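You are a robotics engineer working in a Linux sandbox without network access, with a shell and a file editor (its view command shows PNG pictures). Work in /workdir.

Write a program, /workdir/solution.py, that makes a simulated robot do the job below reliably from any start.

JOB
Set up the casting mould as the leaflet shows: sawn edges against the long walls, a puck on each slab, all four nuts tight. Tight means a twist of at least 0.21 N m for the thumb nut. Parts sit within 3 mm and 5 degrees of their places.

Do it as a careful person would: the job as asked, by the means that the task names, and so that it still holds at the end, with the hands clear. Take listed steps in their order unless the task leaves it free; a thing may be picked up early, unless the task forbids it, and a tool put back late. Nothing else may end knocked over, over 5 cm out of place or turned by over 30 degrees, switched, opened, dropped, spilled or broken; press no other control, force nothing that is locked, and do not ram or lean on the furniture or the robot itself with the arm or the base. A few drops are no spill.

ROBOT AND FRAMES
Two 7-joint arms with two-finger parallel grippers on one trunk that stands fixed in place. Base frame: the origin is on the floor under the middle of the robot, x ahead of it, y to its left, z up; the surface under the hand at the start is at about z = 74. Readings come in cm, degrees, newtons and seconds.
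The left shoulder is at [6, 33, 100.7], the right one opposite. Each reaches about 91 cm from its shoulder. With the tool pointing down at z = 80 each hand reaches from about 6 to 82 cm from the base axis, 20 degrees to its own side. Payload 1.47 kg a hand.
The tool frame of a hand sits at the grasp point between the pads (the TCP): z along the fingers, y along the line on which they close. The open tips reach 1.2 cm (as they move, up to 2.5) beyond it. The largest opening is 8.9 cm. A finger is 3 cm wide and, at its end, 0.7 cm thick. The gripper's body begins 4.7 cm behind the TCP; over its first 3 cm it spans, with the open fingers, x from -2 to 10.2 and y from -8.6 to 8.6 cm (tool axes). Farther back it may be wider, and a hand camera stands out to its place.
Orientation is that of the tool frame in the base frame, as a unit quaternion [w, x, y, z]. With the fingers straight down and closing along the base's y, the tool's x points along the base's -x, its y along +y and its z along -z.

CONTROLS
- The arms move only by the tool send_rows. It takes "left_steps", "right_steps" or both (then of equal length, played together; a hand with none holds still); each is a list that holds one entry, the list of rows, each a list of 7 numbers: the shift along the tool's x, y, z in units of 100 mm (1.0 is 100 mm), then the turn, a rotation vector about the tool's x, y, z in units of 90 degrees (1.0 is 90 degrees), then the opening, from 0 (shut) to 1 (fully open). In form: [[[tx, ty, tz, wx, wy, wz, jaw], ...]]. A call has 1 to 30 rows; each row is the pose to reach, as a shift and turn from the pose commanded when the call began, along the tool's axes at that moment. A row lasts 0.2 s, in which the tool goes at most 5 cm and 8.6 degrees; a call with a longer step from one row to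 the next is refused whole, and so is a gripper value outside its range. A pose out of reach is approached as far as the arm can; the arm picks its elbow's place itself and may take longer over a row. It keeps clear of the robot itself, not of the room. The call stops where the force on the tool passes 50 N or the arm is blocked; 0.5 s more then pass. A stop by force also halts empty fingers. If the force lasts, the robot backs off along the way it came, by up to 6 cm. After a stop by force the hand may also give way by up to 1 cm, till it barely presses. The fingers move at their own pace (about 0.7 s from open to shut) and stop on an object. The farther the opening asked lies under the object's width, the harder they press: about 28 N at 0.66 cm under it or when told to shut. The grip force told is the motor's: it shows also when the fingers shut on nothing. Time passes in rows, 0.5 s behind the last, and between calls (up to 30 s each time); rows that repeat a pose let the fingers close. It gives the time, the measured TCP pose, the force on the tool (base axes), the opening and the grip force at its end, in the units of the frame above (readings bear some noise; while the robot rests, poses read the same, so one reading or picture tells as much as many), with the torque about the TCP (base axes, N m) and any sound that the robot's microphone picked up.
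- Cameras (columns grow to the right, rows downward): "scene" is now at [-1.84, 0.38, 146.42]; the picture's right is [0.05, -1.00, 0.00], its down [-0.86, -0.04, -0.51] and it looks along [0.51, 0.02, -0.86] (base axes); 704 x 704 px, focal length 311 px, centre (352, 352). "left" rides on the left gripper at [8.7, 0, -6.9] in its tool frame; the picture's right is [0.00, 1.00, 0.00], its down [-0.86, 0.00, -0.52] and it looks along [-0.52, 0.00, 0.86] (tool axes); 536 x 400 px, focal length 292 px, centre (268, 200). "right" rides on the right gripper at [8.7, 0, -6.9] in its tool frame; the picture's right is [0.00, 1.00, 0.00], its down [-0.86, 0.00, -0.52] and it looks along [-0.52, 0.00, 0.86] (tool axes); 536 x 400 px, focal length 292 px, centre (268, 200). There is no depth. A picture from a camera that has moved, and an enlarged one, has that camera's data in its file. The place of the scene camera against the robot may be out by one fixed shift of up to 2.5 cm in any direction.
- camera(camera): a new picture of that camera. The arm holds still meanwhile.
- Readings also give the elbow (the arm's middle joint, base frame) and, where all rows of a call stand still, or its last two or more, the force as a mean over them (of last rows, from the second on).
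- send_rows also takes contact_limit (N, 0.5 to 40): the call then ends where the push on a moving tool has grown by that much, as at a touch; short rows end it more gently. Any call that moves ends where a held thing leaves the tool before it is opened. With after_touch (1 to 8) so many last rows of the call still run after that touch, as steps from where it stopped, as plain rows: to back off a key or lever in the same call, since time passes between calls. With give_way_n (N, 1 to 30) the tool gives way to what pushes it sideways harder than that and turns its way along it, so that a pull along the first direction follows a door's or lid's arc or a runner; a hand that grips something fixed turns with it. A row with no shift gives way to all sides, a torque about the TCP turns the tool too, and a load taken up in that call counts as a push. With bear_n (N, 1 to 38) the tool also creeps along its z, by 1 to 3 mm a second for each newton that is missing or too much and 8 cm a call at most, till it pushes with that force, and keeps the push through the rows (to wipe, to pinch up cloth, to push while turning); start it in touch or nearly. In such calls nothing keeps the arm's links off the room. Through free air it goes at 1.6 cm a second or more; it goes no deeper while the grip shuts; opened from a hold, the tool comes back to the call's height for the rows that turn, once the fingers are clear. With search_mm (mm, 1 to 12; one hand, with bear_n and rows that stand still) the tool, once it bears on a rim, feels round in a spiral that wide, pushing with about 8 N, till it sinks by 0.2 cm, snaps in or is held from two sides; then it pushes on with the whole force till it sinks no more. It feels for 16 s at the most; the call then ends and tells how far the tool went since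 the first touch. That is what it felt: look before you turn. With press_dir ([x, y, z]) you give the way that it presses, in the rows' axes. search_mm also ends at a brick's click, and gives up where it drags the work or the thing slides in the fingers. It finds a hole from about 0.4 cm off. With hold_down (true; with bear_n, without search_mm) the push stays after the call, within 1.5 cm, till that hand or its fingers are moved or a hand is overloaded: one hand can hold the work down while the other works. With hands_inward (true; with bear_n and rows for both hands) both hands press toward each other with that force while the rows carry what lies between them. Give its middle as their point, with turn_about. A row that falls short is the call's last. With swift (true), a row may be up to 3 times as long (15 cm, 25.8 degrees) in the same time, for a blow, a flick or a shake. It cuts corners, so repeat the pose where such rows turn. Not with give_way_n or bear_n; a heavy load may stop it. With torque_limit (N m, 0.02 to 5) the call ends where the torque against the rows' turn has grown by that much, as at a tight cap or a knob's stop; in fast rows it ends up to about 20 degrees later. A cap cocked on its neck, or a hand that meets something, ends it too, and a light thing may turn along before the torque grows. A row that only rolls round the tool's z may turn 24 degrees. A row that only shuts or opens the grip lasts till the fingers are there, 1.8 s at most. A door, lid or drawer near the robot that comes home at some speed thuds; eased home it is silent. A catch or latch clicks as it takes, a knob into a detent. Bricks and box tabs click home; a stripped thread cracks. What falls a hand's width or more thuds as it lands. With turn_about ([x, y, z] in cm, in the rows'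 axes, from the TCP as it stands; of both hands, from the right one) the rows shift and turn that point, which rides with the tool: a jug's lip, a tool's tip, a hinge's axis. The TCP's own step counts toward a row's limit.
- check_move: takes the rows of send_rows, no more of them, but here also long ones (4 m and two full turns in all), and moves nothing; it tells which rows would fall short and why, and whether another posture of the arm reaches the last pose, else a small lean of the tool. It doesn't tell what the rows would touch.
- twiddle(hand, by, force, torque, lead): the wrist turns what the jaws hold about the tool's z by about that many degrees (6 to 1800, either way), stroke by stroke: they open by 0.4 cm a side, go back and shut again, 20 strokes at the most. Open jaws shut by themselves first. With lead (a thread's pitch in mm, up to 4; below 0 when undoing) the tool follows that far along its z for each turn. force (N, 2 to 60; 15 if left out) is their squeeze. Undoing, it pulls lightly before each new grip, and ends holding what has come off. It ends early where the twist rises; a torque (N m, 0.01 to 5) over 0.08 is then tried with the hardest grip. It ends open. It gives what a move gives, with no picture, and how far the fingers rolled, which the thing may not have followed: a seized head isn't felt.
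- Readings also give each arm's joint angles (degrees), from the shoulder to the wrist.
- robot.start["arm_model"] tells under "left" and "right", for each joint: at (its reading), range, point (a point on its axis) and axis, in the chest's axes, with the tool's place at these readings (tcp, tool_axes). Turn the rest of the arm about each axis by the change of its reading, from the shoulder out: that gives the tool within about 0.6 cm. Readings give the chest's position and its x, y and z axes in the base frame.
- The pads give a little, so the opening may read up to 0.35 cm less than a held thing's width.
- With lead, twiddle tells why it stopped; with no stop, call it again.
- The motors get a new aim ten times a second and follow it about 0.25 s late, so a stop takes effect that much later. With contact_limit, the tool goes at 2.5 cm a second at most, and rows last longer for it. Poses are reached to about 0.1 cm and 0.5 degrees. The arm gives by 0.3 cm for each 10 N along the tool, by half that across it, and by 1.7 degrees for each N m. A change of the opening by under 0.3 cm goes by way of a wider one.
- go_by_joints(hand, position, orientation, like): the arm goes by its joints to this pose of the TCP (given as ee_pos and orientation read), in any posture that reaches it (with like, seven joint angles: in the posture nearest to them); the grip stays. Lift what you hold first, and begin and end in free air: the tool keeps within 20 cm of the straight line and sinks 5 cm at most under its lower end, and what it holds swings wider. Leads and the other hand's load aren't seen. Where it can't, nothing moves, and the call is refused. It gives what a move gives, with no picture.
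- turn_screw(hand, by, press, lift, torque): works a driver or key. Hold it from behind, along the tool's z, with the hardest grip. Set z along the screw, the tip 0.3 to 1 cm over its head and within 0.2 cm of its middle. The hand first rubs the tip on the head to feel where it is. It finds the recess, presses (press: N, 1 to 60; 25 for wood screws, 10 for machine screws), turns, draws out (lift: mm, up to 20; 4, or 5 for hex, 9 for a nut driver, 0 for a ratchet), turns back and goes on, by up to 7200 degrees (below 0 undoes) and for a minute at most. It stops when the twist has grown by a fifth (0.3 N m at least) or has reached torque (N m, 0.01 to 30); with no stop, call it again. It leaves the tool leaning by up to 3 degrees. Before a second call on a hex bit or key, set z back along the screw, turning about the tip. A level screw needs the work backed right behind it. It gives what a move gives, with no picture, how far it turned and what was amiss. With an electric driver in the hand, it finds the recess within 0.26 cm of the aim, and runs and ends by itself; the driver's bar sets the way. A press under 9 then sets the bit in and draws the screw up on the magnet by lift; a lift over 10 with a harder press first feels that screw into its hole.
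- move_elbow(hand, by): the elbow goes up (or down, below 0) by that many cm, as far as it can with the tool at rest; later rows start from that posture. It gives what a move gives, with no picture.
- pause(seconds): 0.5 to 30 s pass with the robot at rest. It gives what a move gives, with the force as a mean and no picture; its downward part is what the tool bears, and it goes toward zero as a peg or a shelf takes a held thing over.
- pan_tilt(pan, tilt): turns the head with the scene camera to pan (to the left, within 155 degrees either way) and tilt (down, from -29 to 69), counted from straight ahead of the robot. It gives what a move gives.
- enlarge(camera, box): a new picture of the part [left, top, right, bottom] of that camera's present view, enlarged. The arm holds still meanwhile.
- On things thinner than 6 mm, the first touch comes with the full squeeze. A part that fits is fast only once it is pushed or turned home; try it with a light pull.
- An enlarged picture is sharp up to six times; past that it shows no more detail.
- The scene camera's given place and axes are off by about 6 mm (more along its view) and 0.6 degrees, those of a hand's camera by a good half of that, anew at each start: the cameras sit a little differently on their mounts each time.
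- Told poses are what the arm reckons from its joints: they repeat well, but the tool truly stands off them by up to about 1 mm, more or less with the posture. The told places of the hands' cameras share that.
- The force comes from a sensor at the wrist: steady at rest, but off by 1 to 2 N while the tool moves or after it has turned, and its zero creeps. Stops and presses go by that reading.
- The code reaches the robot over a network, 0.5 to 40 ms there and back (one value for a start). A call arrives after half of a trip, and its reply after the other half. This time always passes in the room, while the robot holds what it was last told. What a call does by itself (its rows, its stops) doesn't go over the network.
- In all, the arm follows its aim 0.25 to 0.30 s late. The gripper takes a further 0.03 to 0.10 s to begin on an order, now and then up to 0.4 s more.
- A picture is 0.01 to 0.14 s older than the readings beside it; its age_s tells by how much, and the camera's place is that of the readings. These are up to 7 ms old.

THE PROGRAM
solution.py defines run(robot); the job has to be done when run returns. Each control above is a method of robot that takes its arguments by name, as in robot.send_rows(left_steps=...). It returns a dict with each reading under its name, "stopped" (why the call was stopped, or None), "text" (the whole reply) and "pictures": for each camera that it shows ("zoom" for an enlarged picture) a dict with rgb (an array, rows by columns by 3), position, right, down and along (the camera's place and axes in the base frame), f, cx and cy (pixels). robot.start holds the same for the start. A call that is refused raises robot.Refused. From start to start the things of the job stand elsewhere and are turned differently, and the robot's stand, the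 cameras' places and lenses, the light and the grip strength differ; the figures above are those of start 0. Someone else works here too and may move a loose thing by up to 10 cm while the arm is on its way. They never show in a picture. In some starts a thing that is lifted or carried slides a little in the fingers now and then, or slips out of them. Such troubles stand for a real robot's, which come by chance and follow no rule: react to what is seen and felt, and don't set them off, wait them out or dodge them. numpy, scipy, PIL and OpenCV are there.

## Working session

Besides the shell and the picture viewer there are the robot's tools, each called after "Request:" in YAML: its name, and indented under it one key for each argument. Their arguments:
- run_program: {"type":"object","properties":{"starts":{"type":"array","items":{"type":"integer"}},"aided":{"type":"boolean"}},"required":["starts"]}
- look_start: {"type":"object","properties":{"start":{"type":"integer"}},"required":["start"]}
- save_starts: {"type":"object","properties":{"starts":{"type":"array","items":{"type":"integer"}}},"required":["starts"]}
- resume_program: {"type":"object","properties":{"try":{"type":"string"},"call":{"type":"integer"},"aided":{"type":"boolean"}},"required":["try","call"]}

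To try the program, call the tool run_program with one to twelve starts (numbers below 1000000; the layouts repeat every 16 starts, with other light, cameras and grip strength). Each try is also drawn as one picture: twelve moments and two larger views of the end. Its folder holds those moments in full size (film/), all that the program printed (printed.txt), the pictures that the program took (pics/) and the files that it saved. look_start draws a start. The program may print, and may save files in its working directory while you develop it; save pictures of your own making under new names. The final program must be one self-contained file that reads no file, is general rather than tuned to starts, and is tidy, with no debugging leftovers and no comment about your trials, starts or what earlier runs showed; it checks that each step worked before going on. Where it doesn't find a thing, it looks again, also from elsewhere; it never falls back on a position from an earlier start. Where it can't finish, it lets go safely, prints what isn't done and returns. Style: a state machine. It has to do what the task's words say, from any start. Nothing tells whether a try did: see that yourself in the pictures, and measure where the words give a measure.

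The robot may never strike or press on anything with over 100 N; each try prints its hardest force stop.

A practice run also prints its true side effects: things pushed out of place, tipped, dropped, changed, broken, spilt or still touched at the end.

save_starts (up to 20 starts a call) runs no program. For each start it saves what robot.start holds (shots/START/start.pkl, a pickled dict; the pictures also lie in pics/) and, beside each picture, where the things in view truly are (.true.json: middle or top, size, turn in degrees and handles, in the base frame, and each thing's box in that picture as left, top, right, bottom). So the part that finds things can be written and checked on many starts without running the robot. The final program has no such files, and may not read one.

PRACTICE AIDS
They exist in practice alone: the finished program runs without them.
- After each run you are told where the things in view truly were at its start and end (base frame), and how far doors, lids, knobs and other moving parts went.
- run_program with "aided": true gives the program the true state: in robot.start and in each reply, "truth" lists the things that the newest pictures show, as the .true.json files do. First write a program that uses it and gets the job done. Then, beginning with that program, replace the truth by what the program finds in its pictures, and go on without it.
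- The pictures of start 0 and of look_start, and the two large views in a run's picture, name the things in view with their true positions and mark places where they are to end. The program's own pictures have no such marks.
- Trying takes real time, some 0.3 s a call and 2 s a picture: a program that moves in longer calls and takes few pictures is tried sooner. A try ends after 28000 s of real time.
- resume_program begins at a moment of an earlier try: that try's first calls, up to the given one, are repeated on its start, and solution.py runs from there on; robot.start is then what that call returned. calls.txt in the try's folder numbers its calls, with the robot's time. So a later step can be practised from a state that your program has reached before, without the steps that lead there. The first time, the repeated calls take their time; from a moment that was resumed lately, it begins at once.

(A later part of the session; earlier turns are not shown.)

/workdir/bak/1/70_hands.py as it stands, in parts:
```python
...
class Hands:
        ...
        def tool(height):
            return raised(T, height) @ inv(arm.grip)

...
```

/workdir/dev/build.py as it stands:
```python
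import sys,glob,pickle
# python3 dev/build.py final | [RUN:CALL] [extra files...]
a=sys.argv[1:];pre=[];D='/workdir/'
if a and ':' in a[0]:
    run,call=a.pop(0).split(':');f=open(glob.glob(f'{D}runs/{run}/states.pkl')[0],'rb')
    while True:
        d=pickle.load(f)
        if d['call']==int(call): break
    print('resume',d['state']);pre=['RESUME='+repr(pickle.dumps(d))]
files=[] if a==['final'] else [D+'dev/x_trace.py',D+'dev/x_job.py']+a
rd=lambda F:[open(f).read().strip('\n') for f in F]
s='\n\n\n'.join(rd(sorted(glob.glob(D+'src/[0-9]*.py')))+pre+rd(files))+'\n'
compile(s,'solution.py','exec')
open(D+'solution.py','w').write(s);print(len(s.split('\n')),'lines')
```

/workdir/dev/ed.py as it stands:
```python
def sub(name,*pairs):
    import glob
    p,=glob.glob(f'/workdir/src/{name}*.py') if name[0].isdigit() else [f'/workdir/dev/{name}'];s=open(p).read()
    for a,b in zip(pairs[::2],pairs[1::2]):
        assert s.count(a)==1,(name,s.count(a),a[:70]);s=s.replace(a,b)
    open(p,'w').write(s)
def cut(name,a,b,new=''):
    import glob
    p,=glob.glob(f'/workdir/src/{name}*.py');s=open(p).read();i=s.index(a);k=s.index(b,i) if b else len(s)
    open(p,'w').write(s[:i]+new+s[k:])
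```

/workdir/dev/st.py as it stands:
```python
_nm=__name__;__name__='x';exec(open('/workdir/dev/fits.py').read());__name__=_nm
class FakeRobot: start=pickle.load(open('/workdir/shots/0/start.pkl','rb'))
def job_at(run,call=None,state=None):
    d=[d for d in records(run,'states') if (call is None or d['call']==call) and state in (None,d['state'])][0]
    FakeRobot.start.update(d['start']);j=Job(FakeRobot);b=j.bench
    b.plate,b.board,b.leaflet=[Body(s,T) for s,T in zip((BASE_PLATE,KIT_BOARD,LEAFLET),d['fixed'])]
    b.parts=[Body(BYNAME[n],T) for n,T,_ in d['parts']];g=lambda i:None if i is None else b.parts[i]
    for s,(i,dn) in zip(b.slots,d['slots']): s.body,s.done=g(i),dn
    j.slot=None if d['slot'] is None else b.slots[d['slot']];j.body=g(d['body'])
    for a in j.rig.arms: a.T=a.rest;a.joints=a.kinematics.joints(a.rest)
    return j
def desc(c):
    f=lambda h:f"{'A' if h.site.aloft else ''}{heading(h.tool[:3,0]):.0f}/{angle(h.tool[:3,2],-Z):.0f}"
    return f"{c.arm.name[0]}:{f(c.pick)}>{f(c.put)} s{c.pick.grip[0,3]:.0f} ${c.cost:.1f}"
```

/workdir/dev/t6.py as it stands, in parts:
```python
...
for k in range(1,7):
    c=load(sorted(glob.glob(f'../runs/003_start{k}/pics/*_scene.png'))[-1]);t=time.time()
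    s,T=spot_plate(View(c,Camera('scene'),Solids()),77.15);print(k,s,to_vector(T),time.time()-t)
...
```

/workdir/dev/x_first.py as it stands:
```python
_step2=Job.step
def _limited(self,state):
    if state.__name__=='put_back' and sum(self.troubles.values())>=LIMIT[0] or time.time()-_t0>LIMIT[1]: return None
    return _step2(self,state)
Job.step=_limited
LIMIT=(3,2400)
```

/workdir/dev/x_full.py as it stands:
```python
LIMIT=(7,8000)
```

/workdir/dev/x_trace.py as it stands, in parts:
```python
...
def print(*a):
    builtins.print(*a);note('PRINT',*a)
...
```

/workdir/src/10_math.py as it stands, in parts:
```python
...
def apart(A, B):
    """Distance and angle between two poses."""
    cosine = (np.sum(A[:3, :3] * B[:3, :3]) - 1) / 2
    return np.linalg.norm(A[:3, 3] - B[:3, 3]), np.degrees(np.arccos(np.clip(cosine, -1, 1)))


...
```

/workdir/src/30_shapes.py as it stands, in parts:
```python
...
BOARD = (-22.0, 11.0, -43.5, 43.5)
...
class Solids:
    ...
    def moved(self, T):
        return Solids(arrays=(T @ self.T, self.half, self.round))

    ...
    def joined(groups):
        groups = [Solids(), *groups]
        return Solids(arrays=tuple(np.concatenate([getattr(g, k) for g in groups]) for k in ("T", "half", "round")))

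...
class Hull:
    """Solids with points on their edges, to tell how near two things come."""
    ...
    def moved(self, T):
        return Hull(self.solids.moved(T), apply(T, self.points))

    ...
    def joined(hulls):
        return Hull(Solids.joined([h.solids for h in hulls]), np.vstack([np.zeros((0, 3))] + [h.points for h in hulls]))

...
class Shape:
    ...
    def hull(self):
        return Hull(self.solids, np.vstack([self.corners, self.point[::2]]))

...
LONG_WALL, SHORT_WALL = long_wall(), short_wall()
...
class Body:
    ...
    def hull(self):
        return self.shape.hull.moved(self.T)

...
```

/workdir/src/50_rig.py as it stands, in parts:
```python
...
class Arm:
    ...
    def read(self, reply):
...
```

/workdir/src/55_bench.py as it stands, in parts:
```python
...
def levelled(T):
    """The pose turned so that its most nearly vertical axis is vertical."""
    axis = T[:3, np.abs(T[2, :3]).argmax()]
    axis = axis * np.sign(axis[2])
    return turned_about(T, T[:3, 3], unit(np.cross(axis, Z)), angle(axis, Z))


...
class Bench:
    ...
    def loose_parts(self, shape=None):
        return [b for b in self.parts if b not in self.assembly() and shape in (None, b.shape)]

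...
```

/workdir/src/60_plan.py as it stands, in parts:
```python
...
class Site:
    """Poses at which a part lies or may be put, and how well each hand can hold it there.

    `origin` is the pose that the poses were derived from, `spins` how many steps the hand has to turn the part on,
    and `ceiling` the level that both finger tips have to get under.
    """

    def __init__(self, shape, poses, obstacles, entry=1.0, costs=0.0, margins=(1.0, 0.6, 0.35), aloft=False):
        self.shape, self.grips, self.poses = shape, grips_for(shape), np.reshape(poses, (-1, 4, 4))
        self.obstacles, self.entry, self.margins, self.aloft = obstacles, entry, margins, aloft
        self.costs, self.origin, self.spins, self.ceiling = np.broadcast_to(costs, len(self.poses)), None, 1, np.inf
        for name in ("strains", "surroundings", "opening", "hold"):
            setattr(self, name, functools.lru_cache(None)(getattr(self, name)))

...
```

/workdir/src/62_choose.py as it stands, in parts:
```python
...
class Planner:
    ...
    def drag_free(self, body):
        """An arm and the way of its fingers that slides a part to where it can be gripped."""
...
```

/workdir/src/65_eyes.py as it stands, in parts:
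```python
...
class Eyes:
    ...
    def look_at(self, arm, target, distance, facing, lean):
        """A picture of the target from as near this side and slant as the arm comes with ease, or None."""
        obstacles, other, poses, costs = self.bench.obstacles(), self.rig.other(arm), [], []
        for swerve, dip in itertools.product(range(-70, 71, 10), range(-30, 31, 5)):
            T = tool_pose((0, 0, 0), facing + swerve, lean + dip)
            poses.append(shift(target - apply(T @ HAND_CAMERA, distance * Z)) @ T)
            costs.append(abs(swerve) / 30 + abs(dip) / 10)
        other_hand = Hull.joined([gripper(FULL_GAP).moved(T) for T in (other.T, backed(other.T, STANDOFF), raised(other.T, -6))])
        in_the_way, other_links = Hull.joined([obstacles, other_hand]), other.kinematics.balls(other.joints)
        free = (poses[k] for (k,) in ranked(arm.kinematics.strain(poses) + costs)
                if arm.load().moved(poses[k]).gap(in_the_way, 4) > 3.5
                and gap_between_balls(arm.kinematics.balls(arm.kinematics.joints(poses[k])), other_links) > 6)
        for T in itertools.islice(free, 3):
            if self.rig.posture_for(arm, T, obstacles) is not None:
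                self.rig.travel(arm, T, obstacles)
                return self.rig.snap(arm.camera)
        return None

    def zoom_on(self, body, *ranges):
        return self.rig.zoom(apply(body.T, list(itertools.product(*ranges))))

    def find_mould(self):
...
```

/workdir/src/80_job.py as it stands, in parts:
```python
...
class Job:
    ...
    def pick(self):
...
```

View /workdir/m.png

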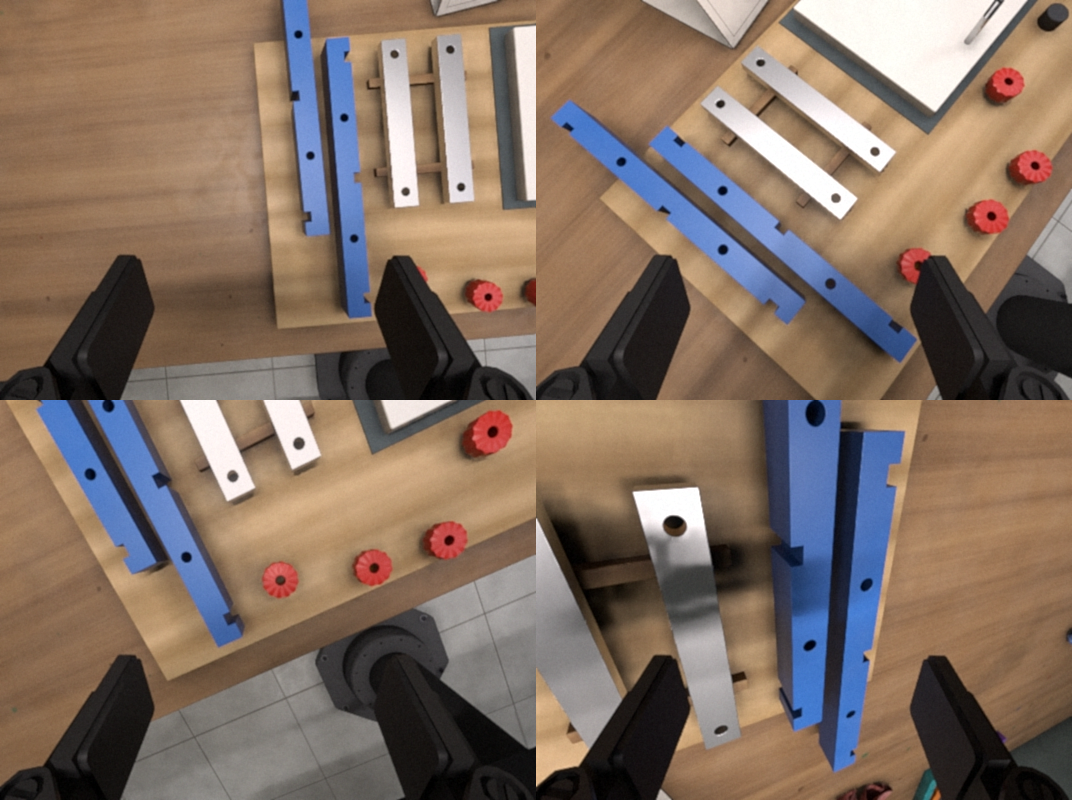

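```bash
cd /workdir/dev && export OMP_NUM_THREADS=1 OPENBLAS_NUM_THREADS=1 && grep -h "STATE approach" ../runs/02[0-2]_*/trace.txt ../runs/01[6-9]_*/trace.txt | grep -v "nut\|puck" | grep -oP "[lr]:-?\d+/\d+>" | grep -oP "/\d+" | sort | uniq -c | tr '\n' ' '; echo; grep "STATE approach" ../runs/02[0-2]_*/trace.txt ../runs/01[6-9]_*/trace.txt | grep -v "nut\|puck" | grep -vP " [lr]:-?\d+/(0|15|28|40|50)>" | sed 's/..\/runs\///; s/trace.txt://; s/STATE approach//; s/wall [0-9]* cpu [0-9]*//' | cut -c1-130 | head -40; head -c 1500 fits.py
```

```text
     94 /0       6 /10       3 /11       2 /14     155 /15       3 /16       2 /17       1 /22       1 /23      24 /24       2 /25     146 /28       3 /31       1 /33       2 /37       1 /4      24 /40       3 /41       2 /46       2 /5      11 /50       2 /7       4 /8       5 /9 
021_start10/#53 88s  far long wall  l:180/24>-80/0 s-3 $4.9
021_start10/#67 144s  far long wall  l:-0/24>-80/0 s3 $4.9
021_start10/#88 188s  far long wall  l:-180/24>-80/0 s-3 $4.9
021_start10/#103 224s  far long wall  l:-180/24>-80/0 s-3 $4.9
021_start10/#118 260s  far long wall  l:-180/24>-80/0 s-3 $4.9
021_start10/#133 295s  far long wall  l:-180/24>-80/0 s-3 $4.9
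021_start10/#148 330s  far long wall  l:-180/24>-80/0 s-3 $4.9
021_start10/#163 366s  far long wall  l:180/24>-80/0 s-3 $4.9
021_start10/#178 401s  far long wall  l:-180/24>-80/0 s-3 $4.9
021_start10/#193 436s  far long wall  l:-180/24>-80/0 s-3 $4.9
021_start10/#208 472s  far long wall  l:-180/24>-80/0 s-3 $4.9
021_start10/#223 507s  far long wall  l:180/24>-80/0 s-3 $4.9
021_start14/#150 301s  right short wall  r:-31/10>A-65/0 s1 $0.7 l:A-37/90>-0/28 s-3 $0.7
021_start15/#152 264s  left short wall  r:39/46>-0/40 s-4 $1.1
021_start48/#72 159s  near long wall  l:142/5>-90/0 s0 $0.2
021_start48/#95 206s  left short wall  r:-112/8>0/0 s0 $0.2
021_start6/#167 303s  left short wall  r:-90/41>0/50 s-3 $2.2
021_start7/#187 321s  middle short wall  r:-145/10>A115/30 s-1 $0.9 l:A-52/61>0/15 s-3 $0.6
021_start9/#129 222s  near long wall  l:-43/31>-90/28 s-1 $0.4
022_start64/#77 168s  near long wall  l:142/5>-90/0 s0 $0.2
022_start64/#101 219s  left short wall  r:-112/8>0/0 s0 $0.2
022_start65/#492 896s  left clamp bar  l:3/17>80/15 s3 $3.4
022_start66/#129 229s  near long wall  l:-16/11>-90/0 s0 $0.2
022_start68/#53 87s  far long wall  l:157/14>-90/15 s0 $0.7
022_start68/#356 657s  far right red slab  l:-101/33>0/15 s1 $3.2
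022_start68/#402 779s  near left red slab  r:97/8>140/0 s-4 $4.4
022_start68/#658 1277s  left clamp bar  l:4/9>-60/0 s0 $3.4
022_start69/#221 408s  right short wall  r:-41/9>A-65/0 s2 $1.0 l:A-25/90>0/40 s-4 $1.1
022_start70/#167 307s  left short wall  r:-90/41>0/50 s-3 $2.3
022_start71/#177 310s  middle short wall  r:-144/10>A115/30 s-1 $0.9 l:A-52/61>-0/15 s-3 $0.6
022_start73/#131 220s  near long wall  l:-43/31>-90/28 s-1 $0.4
022_start74/#53 88s  far long wall  l:180/24>-80/0 s-3 $4.9
022_start74/#136 289s  far long wall  l:-0/24>100/0 s-3 $5.0
022_start74/#211 431s  far long wall  l:180/24>-80/0 s-3 $5.3
022_start74/#332 646s  left short wall  r:57/37>-0/28 s-1 $0.4
022_start74/#357 694s  middle short wall  r:-103/7>0/15 s-0 $0.3
022_start75/#217 395s  right short wall  r:83/16>-0/0 s-1 $3.0
017_start34/#224 417s  far long wall  l:-16/11>90/0 s0 $0.8
017_start38/#132 276s  left short wall  r:-90/41>-0/50 s-4 $2.0
017_start39/#144 274s  middle short wall  r:-144/10>A115/30 s-1 $0.9 l:A-52/61>0/15 s-3 $0.6
# fits.py RUN view[,view..] : draws the recorded fits
_k=__name__;__name__="__main__";exec(open("/workdir/dev/env.py").read());__name__=_k
BYNAME.update({'table':TABLE,'leaflet':LEAFLET})
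def records(run,name):
    f=open(glob.glob(f'/workdir/runs/{run}/{name}.pkl')[0],'rb');R=[]
    while True:
        try: R.append(pickle.load(f))
        except Exception: return R
def get_views(run,ns):
    D=records(run,'views');cams={n:Camera(n) for n in ('left','right','scene')};V=[]
    for n in ns:
        d=D[n];T=d['told'];c=cams[d['cam']];c.mount[:len(d["mount"])]=d["mount"];c.balance[:]=d['balance']
        v=View(dict(rgb=cv2.imdecode(d['png'],1)[...,::-1].copy(),position=T[:3,3],right=T[:3,0],down=T[:3,1],along=T[:3,2],f=d['f'],cx=d['centre'][0]+.5,cy=d['centre'][1]+.5),c,Solids(arrays=d['blockers']));v.tools=d['tools'];v.n=n;V.append(v)
    return V
mk=lambda L:[Body(BYNAME[n],T) for n,T in L]
if __name__=='__main__':
    ims=[];a=sys.argv[1:];sc=float(os.environ.get('S',1.3))
    for run,ns in zip(a[::2],a[1::2]):
        F=records(run,'fits')
        for v in get_views(run,[int(x) for x in ns.split(',')]):
            outs=[];R=[r for r in F if v.n in r['views']]
            for r in R[-2:]:
                if 'own' in r: v.own[:]=r['own'][r['views'].index(v.n)]
                B=mk(r['bodies']);S=B+mk(r['scenery'])
                outs+=[Outline(v,b,S).search(.08) for b in B]
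            im=draw(v,[] if os.environ.get('RAW') else outs,sc*400/v.size[1]);cv2.putText(im,f'{run}
```

```bash
cd /workdir/dev && export OMP_NUM_THREADS=1 OPENBLAS_NUM_THREADS=1 && cat > e1.py <<'E'
from ed import *
sub('60','''    `origin` is the pose that the poses were derived from, `spins` how many steps the hand has to turn the part on,
    and `ceiling` the level that both finger tips have to get under.
''','''    `origin` is the pose that the poses were derived from, and `spins` how many steps the hand has to turn the part on.
    For a rough grip, `ceiling` is the level that both finger tips have to get under.
''','''            return None
        for rank, margin in enumerate(self.margins):
''','''            return None
        if np.isfinite(self.ceiling):
            around = Hull.joined([around, self.shape.hull.moved(self.origin)])
        for rank, margin in enumerate(self.margins):
''')
E
python3 e1.py; cat > t59.py <<'E'
exec(open('st.py').read())
import time
for run,call in (('022_start74',53),('022_start74',73),('022_start74',94),('022_start74',115),('022_start74',136),('022_start74',232),('021_start10',53),('021_start10',67)):
    j=job_at(run,call,'choose');t=time.time()
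    print([np.round(b.p,2).tolist()+[round(apart(levelled(b.T),b.T)[1],1)] for b in j.bench.parts if b.shape is LONG_WALL])
    body,plan,target=j.planner.plan(j.bench.slots[0])
    print(run,call,np.round(body.p,1),[desc(c)+f' op {c.pick.opening:.1f} roll {apart(c.pick.part,body.T)[1]:.0f} z{c.pick.tool[2,3]:.1f}' for c in plan or ()],round(time.time()-t))
    if not plan:
        try: arm,path=j.planner.drag_free(body);print(arm.name,np.round(path[2][:3,3]-path[1][:3,3],1))
        except Trouble as e: print(e)
E
python3 t59.py; sed -n '/^def gripper/,/^$/p;/^def tip_reach/,/^$/p' ../src/30_shapes.py; grep -n "PAD_\|HAND_BODY" ../src/30_shapes.py | head
```

```text
[[65.51, 26.82, 77.1, np.float64(0.0)], [74.41, 30.71, 77.1, np.float64(0.0)]]
022_start74 53 [65.5 26.8 77.1] ['l:-0/0>80/0 s9 $7.3 op 4.4 roll 0 z79.0'] 6
[[65.54, 26.77, 77.1, np.float64(0.0)], [74.41, 30.71, 77.1, np.float64(0.0)]]
022_start74 73 [65.5 26.8 77.1] ['l:-0/0>80/0 s9 $7.3 op 4.4 roll 0 z79.0'] 6
[[65.54, 26.76, 77.1, np.float64(0.0)], [74.41, 30.71, 77.1, np.float64(0.0)]]
022_start74 94 [65.5 26.8 77.1] ['l:-0/0>80/0 s9 $7.3 op 4.4 roll 0 z79.0'] 5
[[65.57, 26.69, 77.1, np.float64(0.0)], [74.41, 30.71, 77.1, np.float64(0.0)]]
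022_start74 115 [65.6 26.7 77.1] ['l:-9/32>80/28 s-4 $7.2 op 3.1 roll 16 z79.6'] 5
[[65.66, 26.77, 77.1, np.float64(0.0)], [74.41, 30.71, 77.1, np.float64(0.0)]]
022_start74 136 [65.7 26.8 77.1] ['l:-0/0>80/0 s9 $7.3 op 4.4 roll 0 z79.0'] 6
[[62.71, 26.83, 77.1, np.float64(0.0)], [74.4, 30.72, 77.1, np.float64(0.0)]]
022_start74 232 [62.7 26.8 77.1] ['l:-0/28>-90/28 s6 $3.9 op 4.4 roll 0 z79.4'] 4
[[65.43, 26.89, 77.1, np.float64(0.0)], [74.35, 30.8, 77.1, np.float64(0.0)]]
021_start10 53 [65.4 26.9 77.1] ['l:-0/0>80/0 s9 $7.3 op 4.4 roll 0 z79.0'] 5
[[65.45, 26.82, 77.1, np.float64(0.0)], [74.35, 30.8, 77.1, np.float64(0.0)]]
021_start10 67 [65.4 26.8 77.1] ['l:-0/0>80/0 s9 $7.3 op 4.4 roll 0 z79.0'] 5
def tip_reach(gap):
    """How far the finger tips stand out beyond the TCP at this opening."""
    return np.sqrt(5.5 ** 2 - (gap / 2 - 0.894) ** 2) - 3.0

def gripper_at(millimetres):
    return Hull(Solids.joined([fingers(millimetres / 10), HAND_BODY]))

def gripper(gap):
    return gripper_at(round(10 * float(np.clip(gap, 0, FULL_GAP))))

17:PAD_HALF_WIDTH, PAD_THICKNESS, PAD_LENGTH, FULL_GAP = 1.55, 0.78, 3.8, 8.88
335:        items += [block(-PAD_HALF_WIDTH, PAD_HALF_WIDTH, s * inner, s * (inner + PAD_THICKNESS), tip - PAD_LENGTH, tip),
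360:HAND_BODY = Solids([block(-2.0, 2.9, -5.1, 5.1, -8, -4.7), block(-2.6, 3.2, -5.1, 5.1, -11, -7),
368:    return Hull(Solids.joined([fingers(millimetres / 10), HAND_BODY]))
```

```bash
cd /workdir/dev && export OMP_NUM_THREADS=1 OPENBLAS_NUM_THREADS=1 && grep "STATE approach" ../runs/0*_*/trace.txt | grep -P "long wall.* s-?[5-9]" | sed 's/..\/runs\///; s/trace.txt://; s/STATE approach//; s/wall [0-9]* cpu [0-9]*//' | cut -c1-130 | head; echo; grep "STATE drag_free" ../runs/0*_*/trace.txt | sed 's/..\/runs\///; s/trace.txt://' | cut -c1-80 | head -20; echo;  grep "STATE approach" ../runs/02*_*/trace.txt | grep -P '\$([6-9]|\d\d)\.' | sed 's/..\/runs\///; s/trace.txt://; s/STATE approach//; s/wall [0-9]* cpu [0-9]*//' | cut -c1-130 | head -20; cat > t59b.py <<'E'
exec(open('st.py').read())
import time
for run,call in (('022_start74',53),('021_start10',53)):
    j=job_at(run,call,'choose')
    for body in j.bench.loose_parts(LONG_WALL):
        t=time.time()
        try: arm,path=j.planner.drag_free(body);print(np.round(body.p,1),arm.name,np.round(path[2][:3,3]-path[1][:3,3],1),round(time.time()-t))
        except Trouble as e: print(e)
    print(j.bench.board.p,BOARD,LONG_WALL.half)
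E
python3 t59b.py
```

```text
017_start42/#220 428s  far long wall  l:-0/24>180/0 s-5 $6.4
017_start42/#241 468s  far long wall  l:180/24>-0/0 s-5 $6.5
017_start42/#262 513s  far long wall  l:-0/0>80/0 s9 $7.3
022_start74/#232 495s  far long wall  l:-0/28>-90/28 s6 $3.9

014_start11/#156 312s STATE drag_free middle short wall wall 519 cpu 44
014_start11/#231 466s STATE drag_free right short wall wall 722 cpu 66
014_start11/#285 557s STATE drag_free right short wall wall 843 cpu 89
017_start39/#183 358s STATE drag_free right short wall wall 624 cpu 40
019_start50/#215 381s STATE drag_free right short wall wall 707 cpu 43
019_start50/#829 1583s STATE drag_free far right thumb nut wall 3017 cpu 180
019_start60/#453 826s STATE drag_free near right puck wall 1493 cpu 73
021_start7/#227 414s STATE drag_free right short wall wall 831 cpu 60
022_start66/#205 371s STATE drag_free right short wall wall 601 cpu 55
022_start71/#224 412s STATE drag_free right short wall wall 643 cpu 59

022_start68/#373 715s  far right red slab  l:1/40>-94/40 s-3 $6.9
[65.5 26.8 77.1] left [ 1.2 -2.2  0. ] 1
[74.4 30.7 77.1] left [-1.2  2.2  0. ] 1
[71.003 -8.02  75.4  ] (-22.0, 11.0, -43.5, 43.5) [14.5  1.2  1.7]
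[65.4 26.9 77.1] left [ 1.2 -2.2  0. ] 1
[74.4 30.8 77.1] left [-1.2  2.2  0. ] 2
[70.929 -7.947 75.4  ] (-22.0, 11.0, -43.5, 43.5) [14.5  1.2  1.7]
```

```bash
cd /workdir && W=150 dev/tr 017_start42 265 290 | grep -v "> view" | head -32
```

```text
#265 524s > l 6r p [57.03 26.94 85.97] f [0.8 0.3 0 ] t [-0.04 0.12 -0.01] gap 8.87 0.2
#266 524s track long wall 1 v [58] 0.92 d [0.05 -0.06 0 0 -0.01 -0.08]
#266 524s STATE pick far long wall wall 751 cpu 89
#267 526s > l 6r p [56.97 27.05 82.48] f [1. 0.6 -0.2] t [-0.1 0.15 0 ] gap 4.37 0.2
#268 529s > l 12r L4.0 p [57.1 26.84 78.98] f [0.5 -0.2 0.1] t [0.03 0.08 -0.01] gap 4.4 0.0
#269 530s > l 2r p [57.1 26.84 78.98] f [0.1 -0.5 0 ] t [0.09 -0.06 0.02] gap 2.39 27.1
#270 530s track long wall 1 v [59] 0.92 d [0. 0.02 -0.06 -0.11 0.2 -0.16]
#271 531s > l 3r L15 p [57.04 26.86 80.51] f [0.3 0.2 -2.1] t [-0.03 0.21 0 ] gap 2.39 28.1
#271 531s STATE deliver far long wall wall 762 cpu 89
#271 531s STATE set_down far long wall wall 762 cpu 89
#272 536s > l 23r p [53.04 -4.53 80.52] f [-0.2 0.2 -1.9] t [-0.21 0.01 0.01] gap 2.39 28.0
#273 536s track long wall 1 v [60] 0.94 d [0.01 0.01 -0.04 0.18 0.19 0 ]
#274 538s > l 5r L5 p [52.92 -4.48 79.94] f [-0.1 -0.1 -2.4] t [-0.16 0.02 -0.01] gap 2.39 27.4
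#275 539s > l 3r L6 p [52.93 -4.45 79.3 ] f [0.1 0.3 -2.2] t [-0.22 0.06 0 ] gap 2.39 27.9
#276 541s > l 8r L3 p [52.96 -4.51 79. ] f [-0.6 0.2 -0.7] t [0.06 -0.05 0.05] gap 2.39 28.3 stopped in row 7 (left hand): the force on the tool chang
#277 542s > l 2r p [52.96 -4.52 79. ] f [0.1 -0.1 0.4] t [0.02 0.01 -0.01] gap 4.43 0.1
#278 545s > l 10r p [52.92 -4.47 85.95] f [0.1 0 0.1] t [0. 0 -0.01] gap 4.43 0.2
#279 546s > l 2r p [52.89 -4.48 85.95] f [0.4 0 0.3] t [0. 0.07 0.01] gap 8.87 0.1
#280 546s track long wall 1 v [61] 0.95 d [0.02 -0.08 0 -0.03 0.01 0.2 ]
#280 546s STATE choose far long wall wall 788 cpu 89
#280 546s STATE approach far long wall wall 791 cpu 92 l:80/50>-90/50 s-4 $3.8
#281 550s > l 4r p [52.85 -4.46 91.33] f [0.2 0.2 0.4] t [-0.03 0.02 -0.01] gap 8.87 0.1
#282 552s > l go_by_joints {'hand': 'left'} p [50.8 4.61 91.98] f [-0.2 0.5 0.4] t [-0.07 -0.02 -0.02] gap 8.87 0.1
#283 554s > l 7r p [54.17 2.42 83.72] f [0.4 0.1 0 ] t [-0.01 0.04 0.05] gap 8.87 0.1
#284 554s track long wall 1 v [62] 0.97 d [-0.04 -0.02 -0.01 0 0.01 0.01]
#284 554s STATE pick far long wall wall 800 cpu 92
#285 556s > l 6r p [54.71 4.99 81.58] f [-0.2 0.7 0.4] t [-0.11 -0.01 -0.03] gap 4.37 0.0
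#286 559s > l 12r L4.0 p [55.1 7.65 79.23] f [0.4 -0.1 -0.1] t [0.02 0.04 0.06] gap 4.37 0.1
#287 560s > l 2r p [55.1 7.64 79.24] f [0.4 -0.6 0.1] t [0.03 0.02 0.03] gap 2.39 28.2
#288 560s track long wall 1 v [63] 0.93 d [-0.07 0.01 0.03 0.18 0.55 0.1 ]
#289 561s > l 3r L15 p [55.06 7.68 80.72] f [-0.3 0.1 -2.4] t [0.09 -0.03 -0.02] gap 2.39 28.5
#289 561s STATE deliver far long wall wall 812 cpu 92
```

```bash
cd /workdir && cp -r src bak/8 && python3 dev/build.py dev/x_first.py dev/x_full.py && python3 -m pyflakes solution.py 2>&1 | head; sed -n '/def tighten(self, slot)/,/does not get tight/p' src/75_nuts.py
```

```text
3034 lines
python3.13: No module named pyflakes
    def tighten(self, slot):
        """Runs a started nut down stroke by stroke, and makes it tight."""
        rig, hands = self.rig, self.hands
        hold, degrees, onward = hands.planner.strokes(slot)
        arm = hold.arm
        hands.stand_off(hold, onward)
        height, felt, unseen, twists = self.locate(arm, slot), np.zeros(3), 0, [0.0]

        def axis():
            return self.bench.pose_of(slot)[:3, 3] + felt

        def start():
            return shift(felt + height * Z) @ self.bench.pose_of(slot) @ hold.flip @ hold.grip

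        def swing_back(turned):
            rig.play({arm: settled(arc(arm.T, axis(), turned, 18)[:-1] + [start()])}, swift=True)

        if not hands.reach_in(arm, start(), hold.opening):
            raise Trouble(f"the fingers don't get round the {slot.name}")
        for _ in range(round(3600 / degrees) + 4):
            turned, seated, given = self.run_down(arm, axis(), degrees)
            felt, unseen = np.clip(felt + given, -0.3, 0.3), unseen + turned
            height = max(0, height - THREAD_PITCH * turned / 360)
            rig.set_jaw(arm, hold.opening)
            swing_back(turned)
            if seated or twists[-1] > SEATING_TWIST or (height < 0.02 and unseen > 500):
                twists.append(self.cinch(arm, axis(), degrees, hold.opening))
                if is_tight(twists):
                    slot.body.T = self.bench.pose_of(slot)
                    hands.release(arm, hold.opening)
                    return
                swing_back(apart(arm.T, start())[1])
            if seated or unseen > 500:
                slot.body.T = raised(self.bench.pose_of(slot), height)
                height, unseen = (height + self.locate(arm, slot)) / 2, 0
                rig.move(arm, start())
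        raise Trouble(f"the {slot.name} does not get tight")
```

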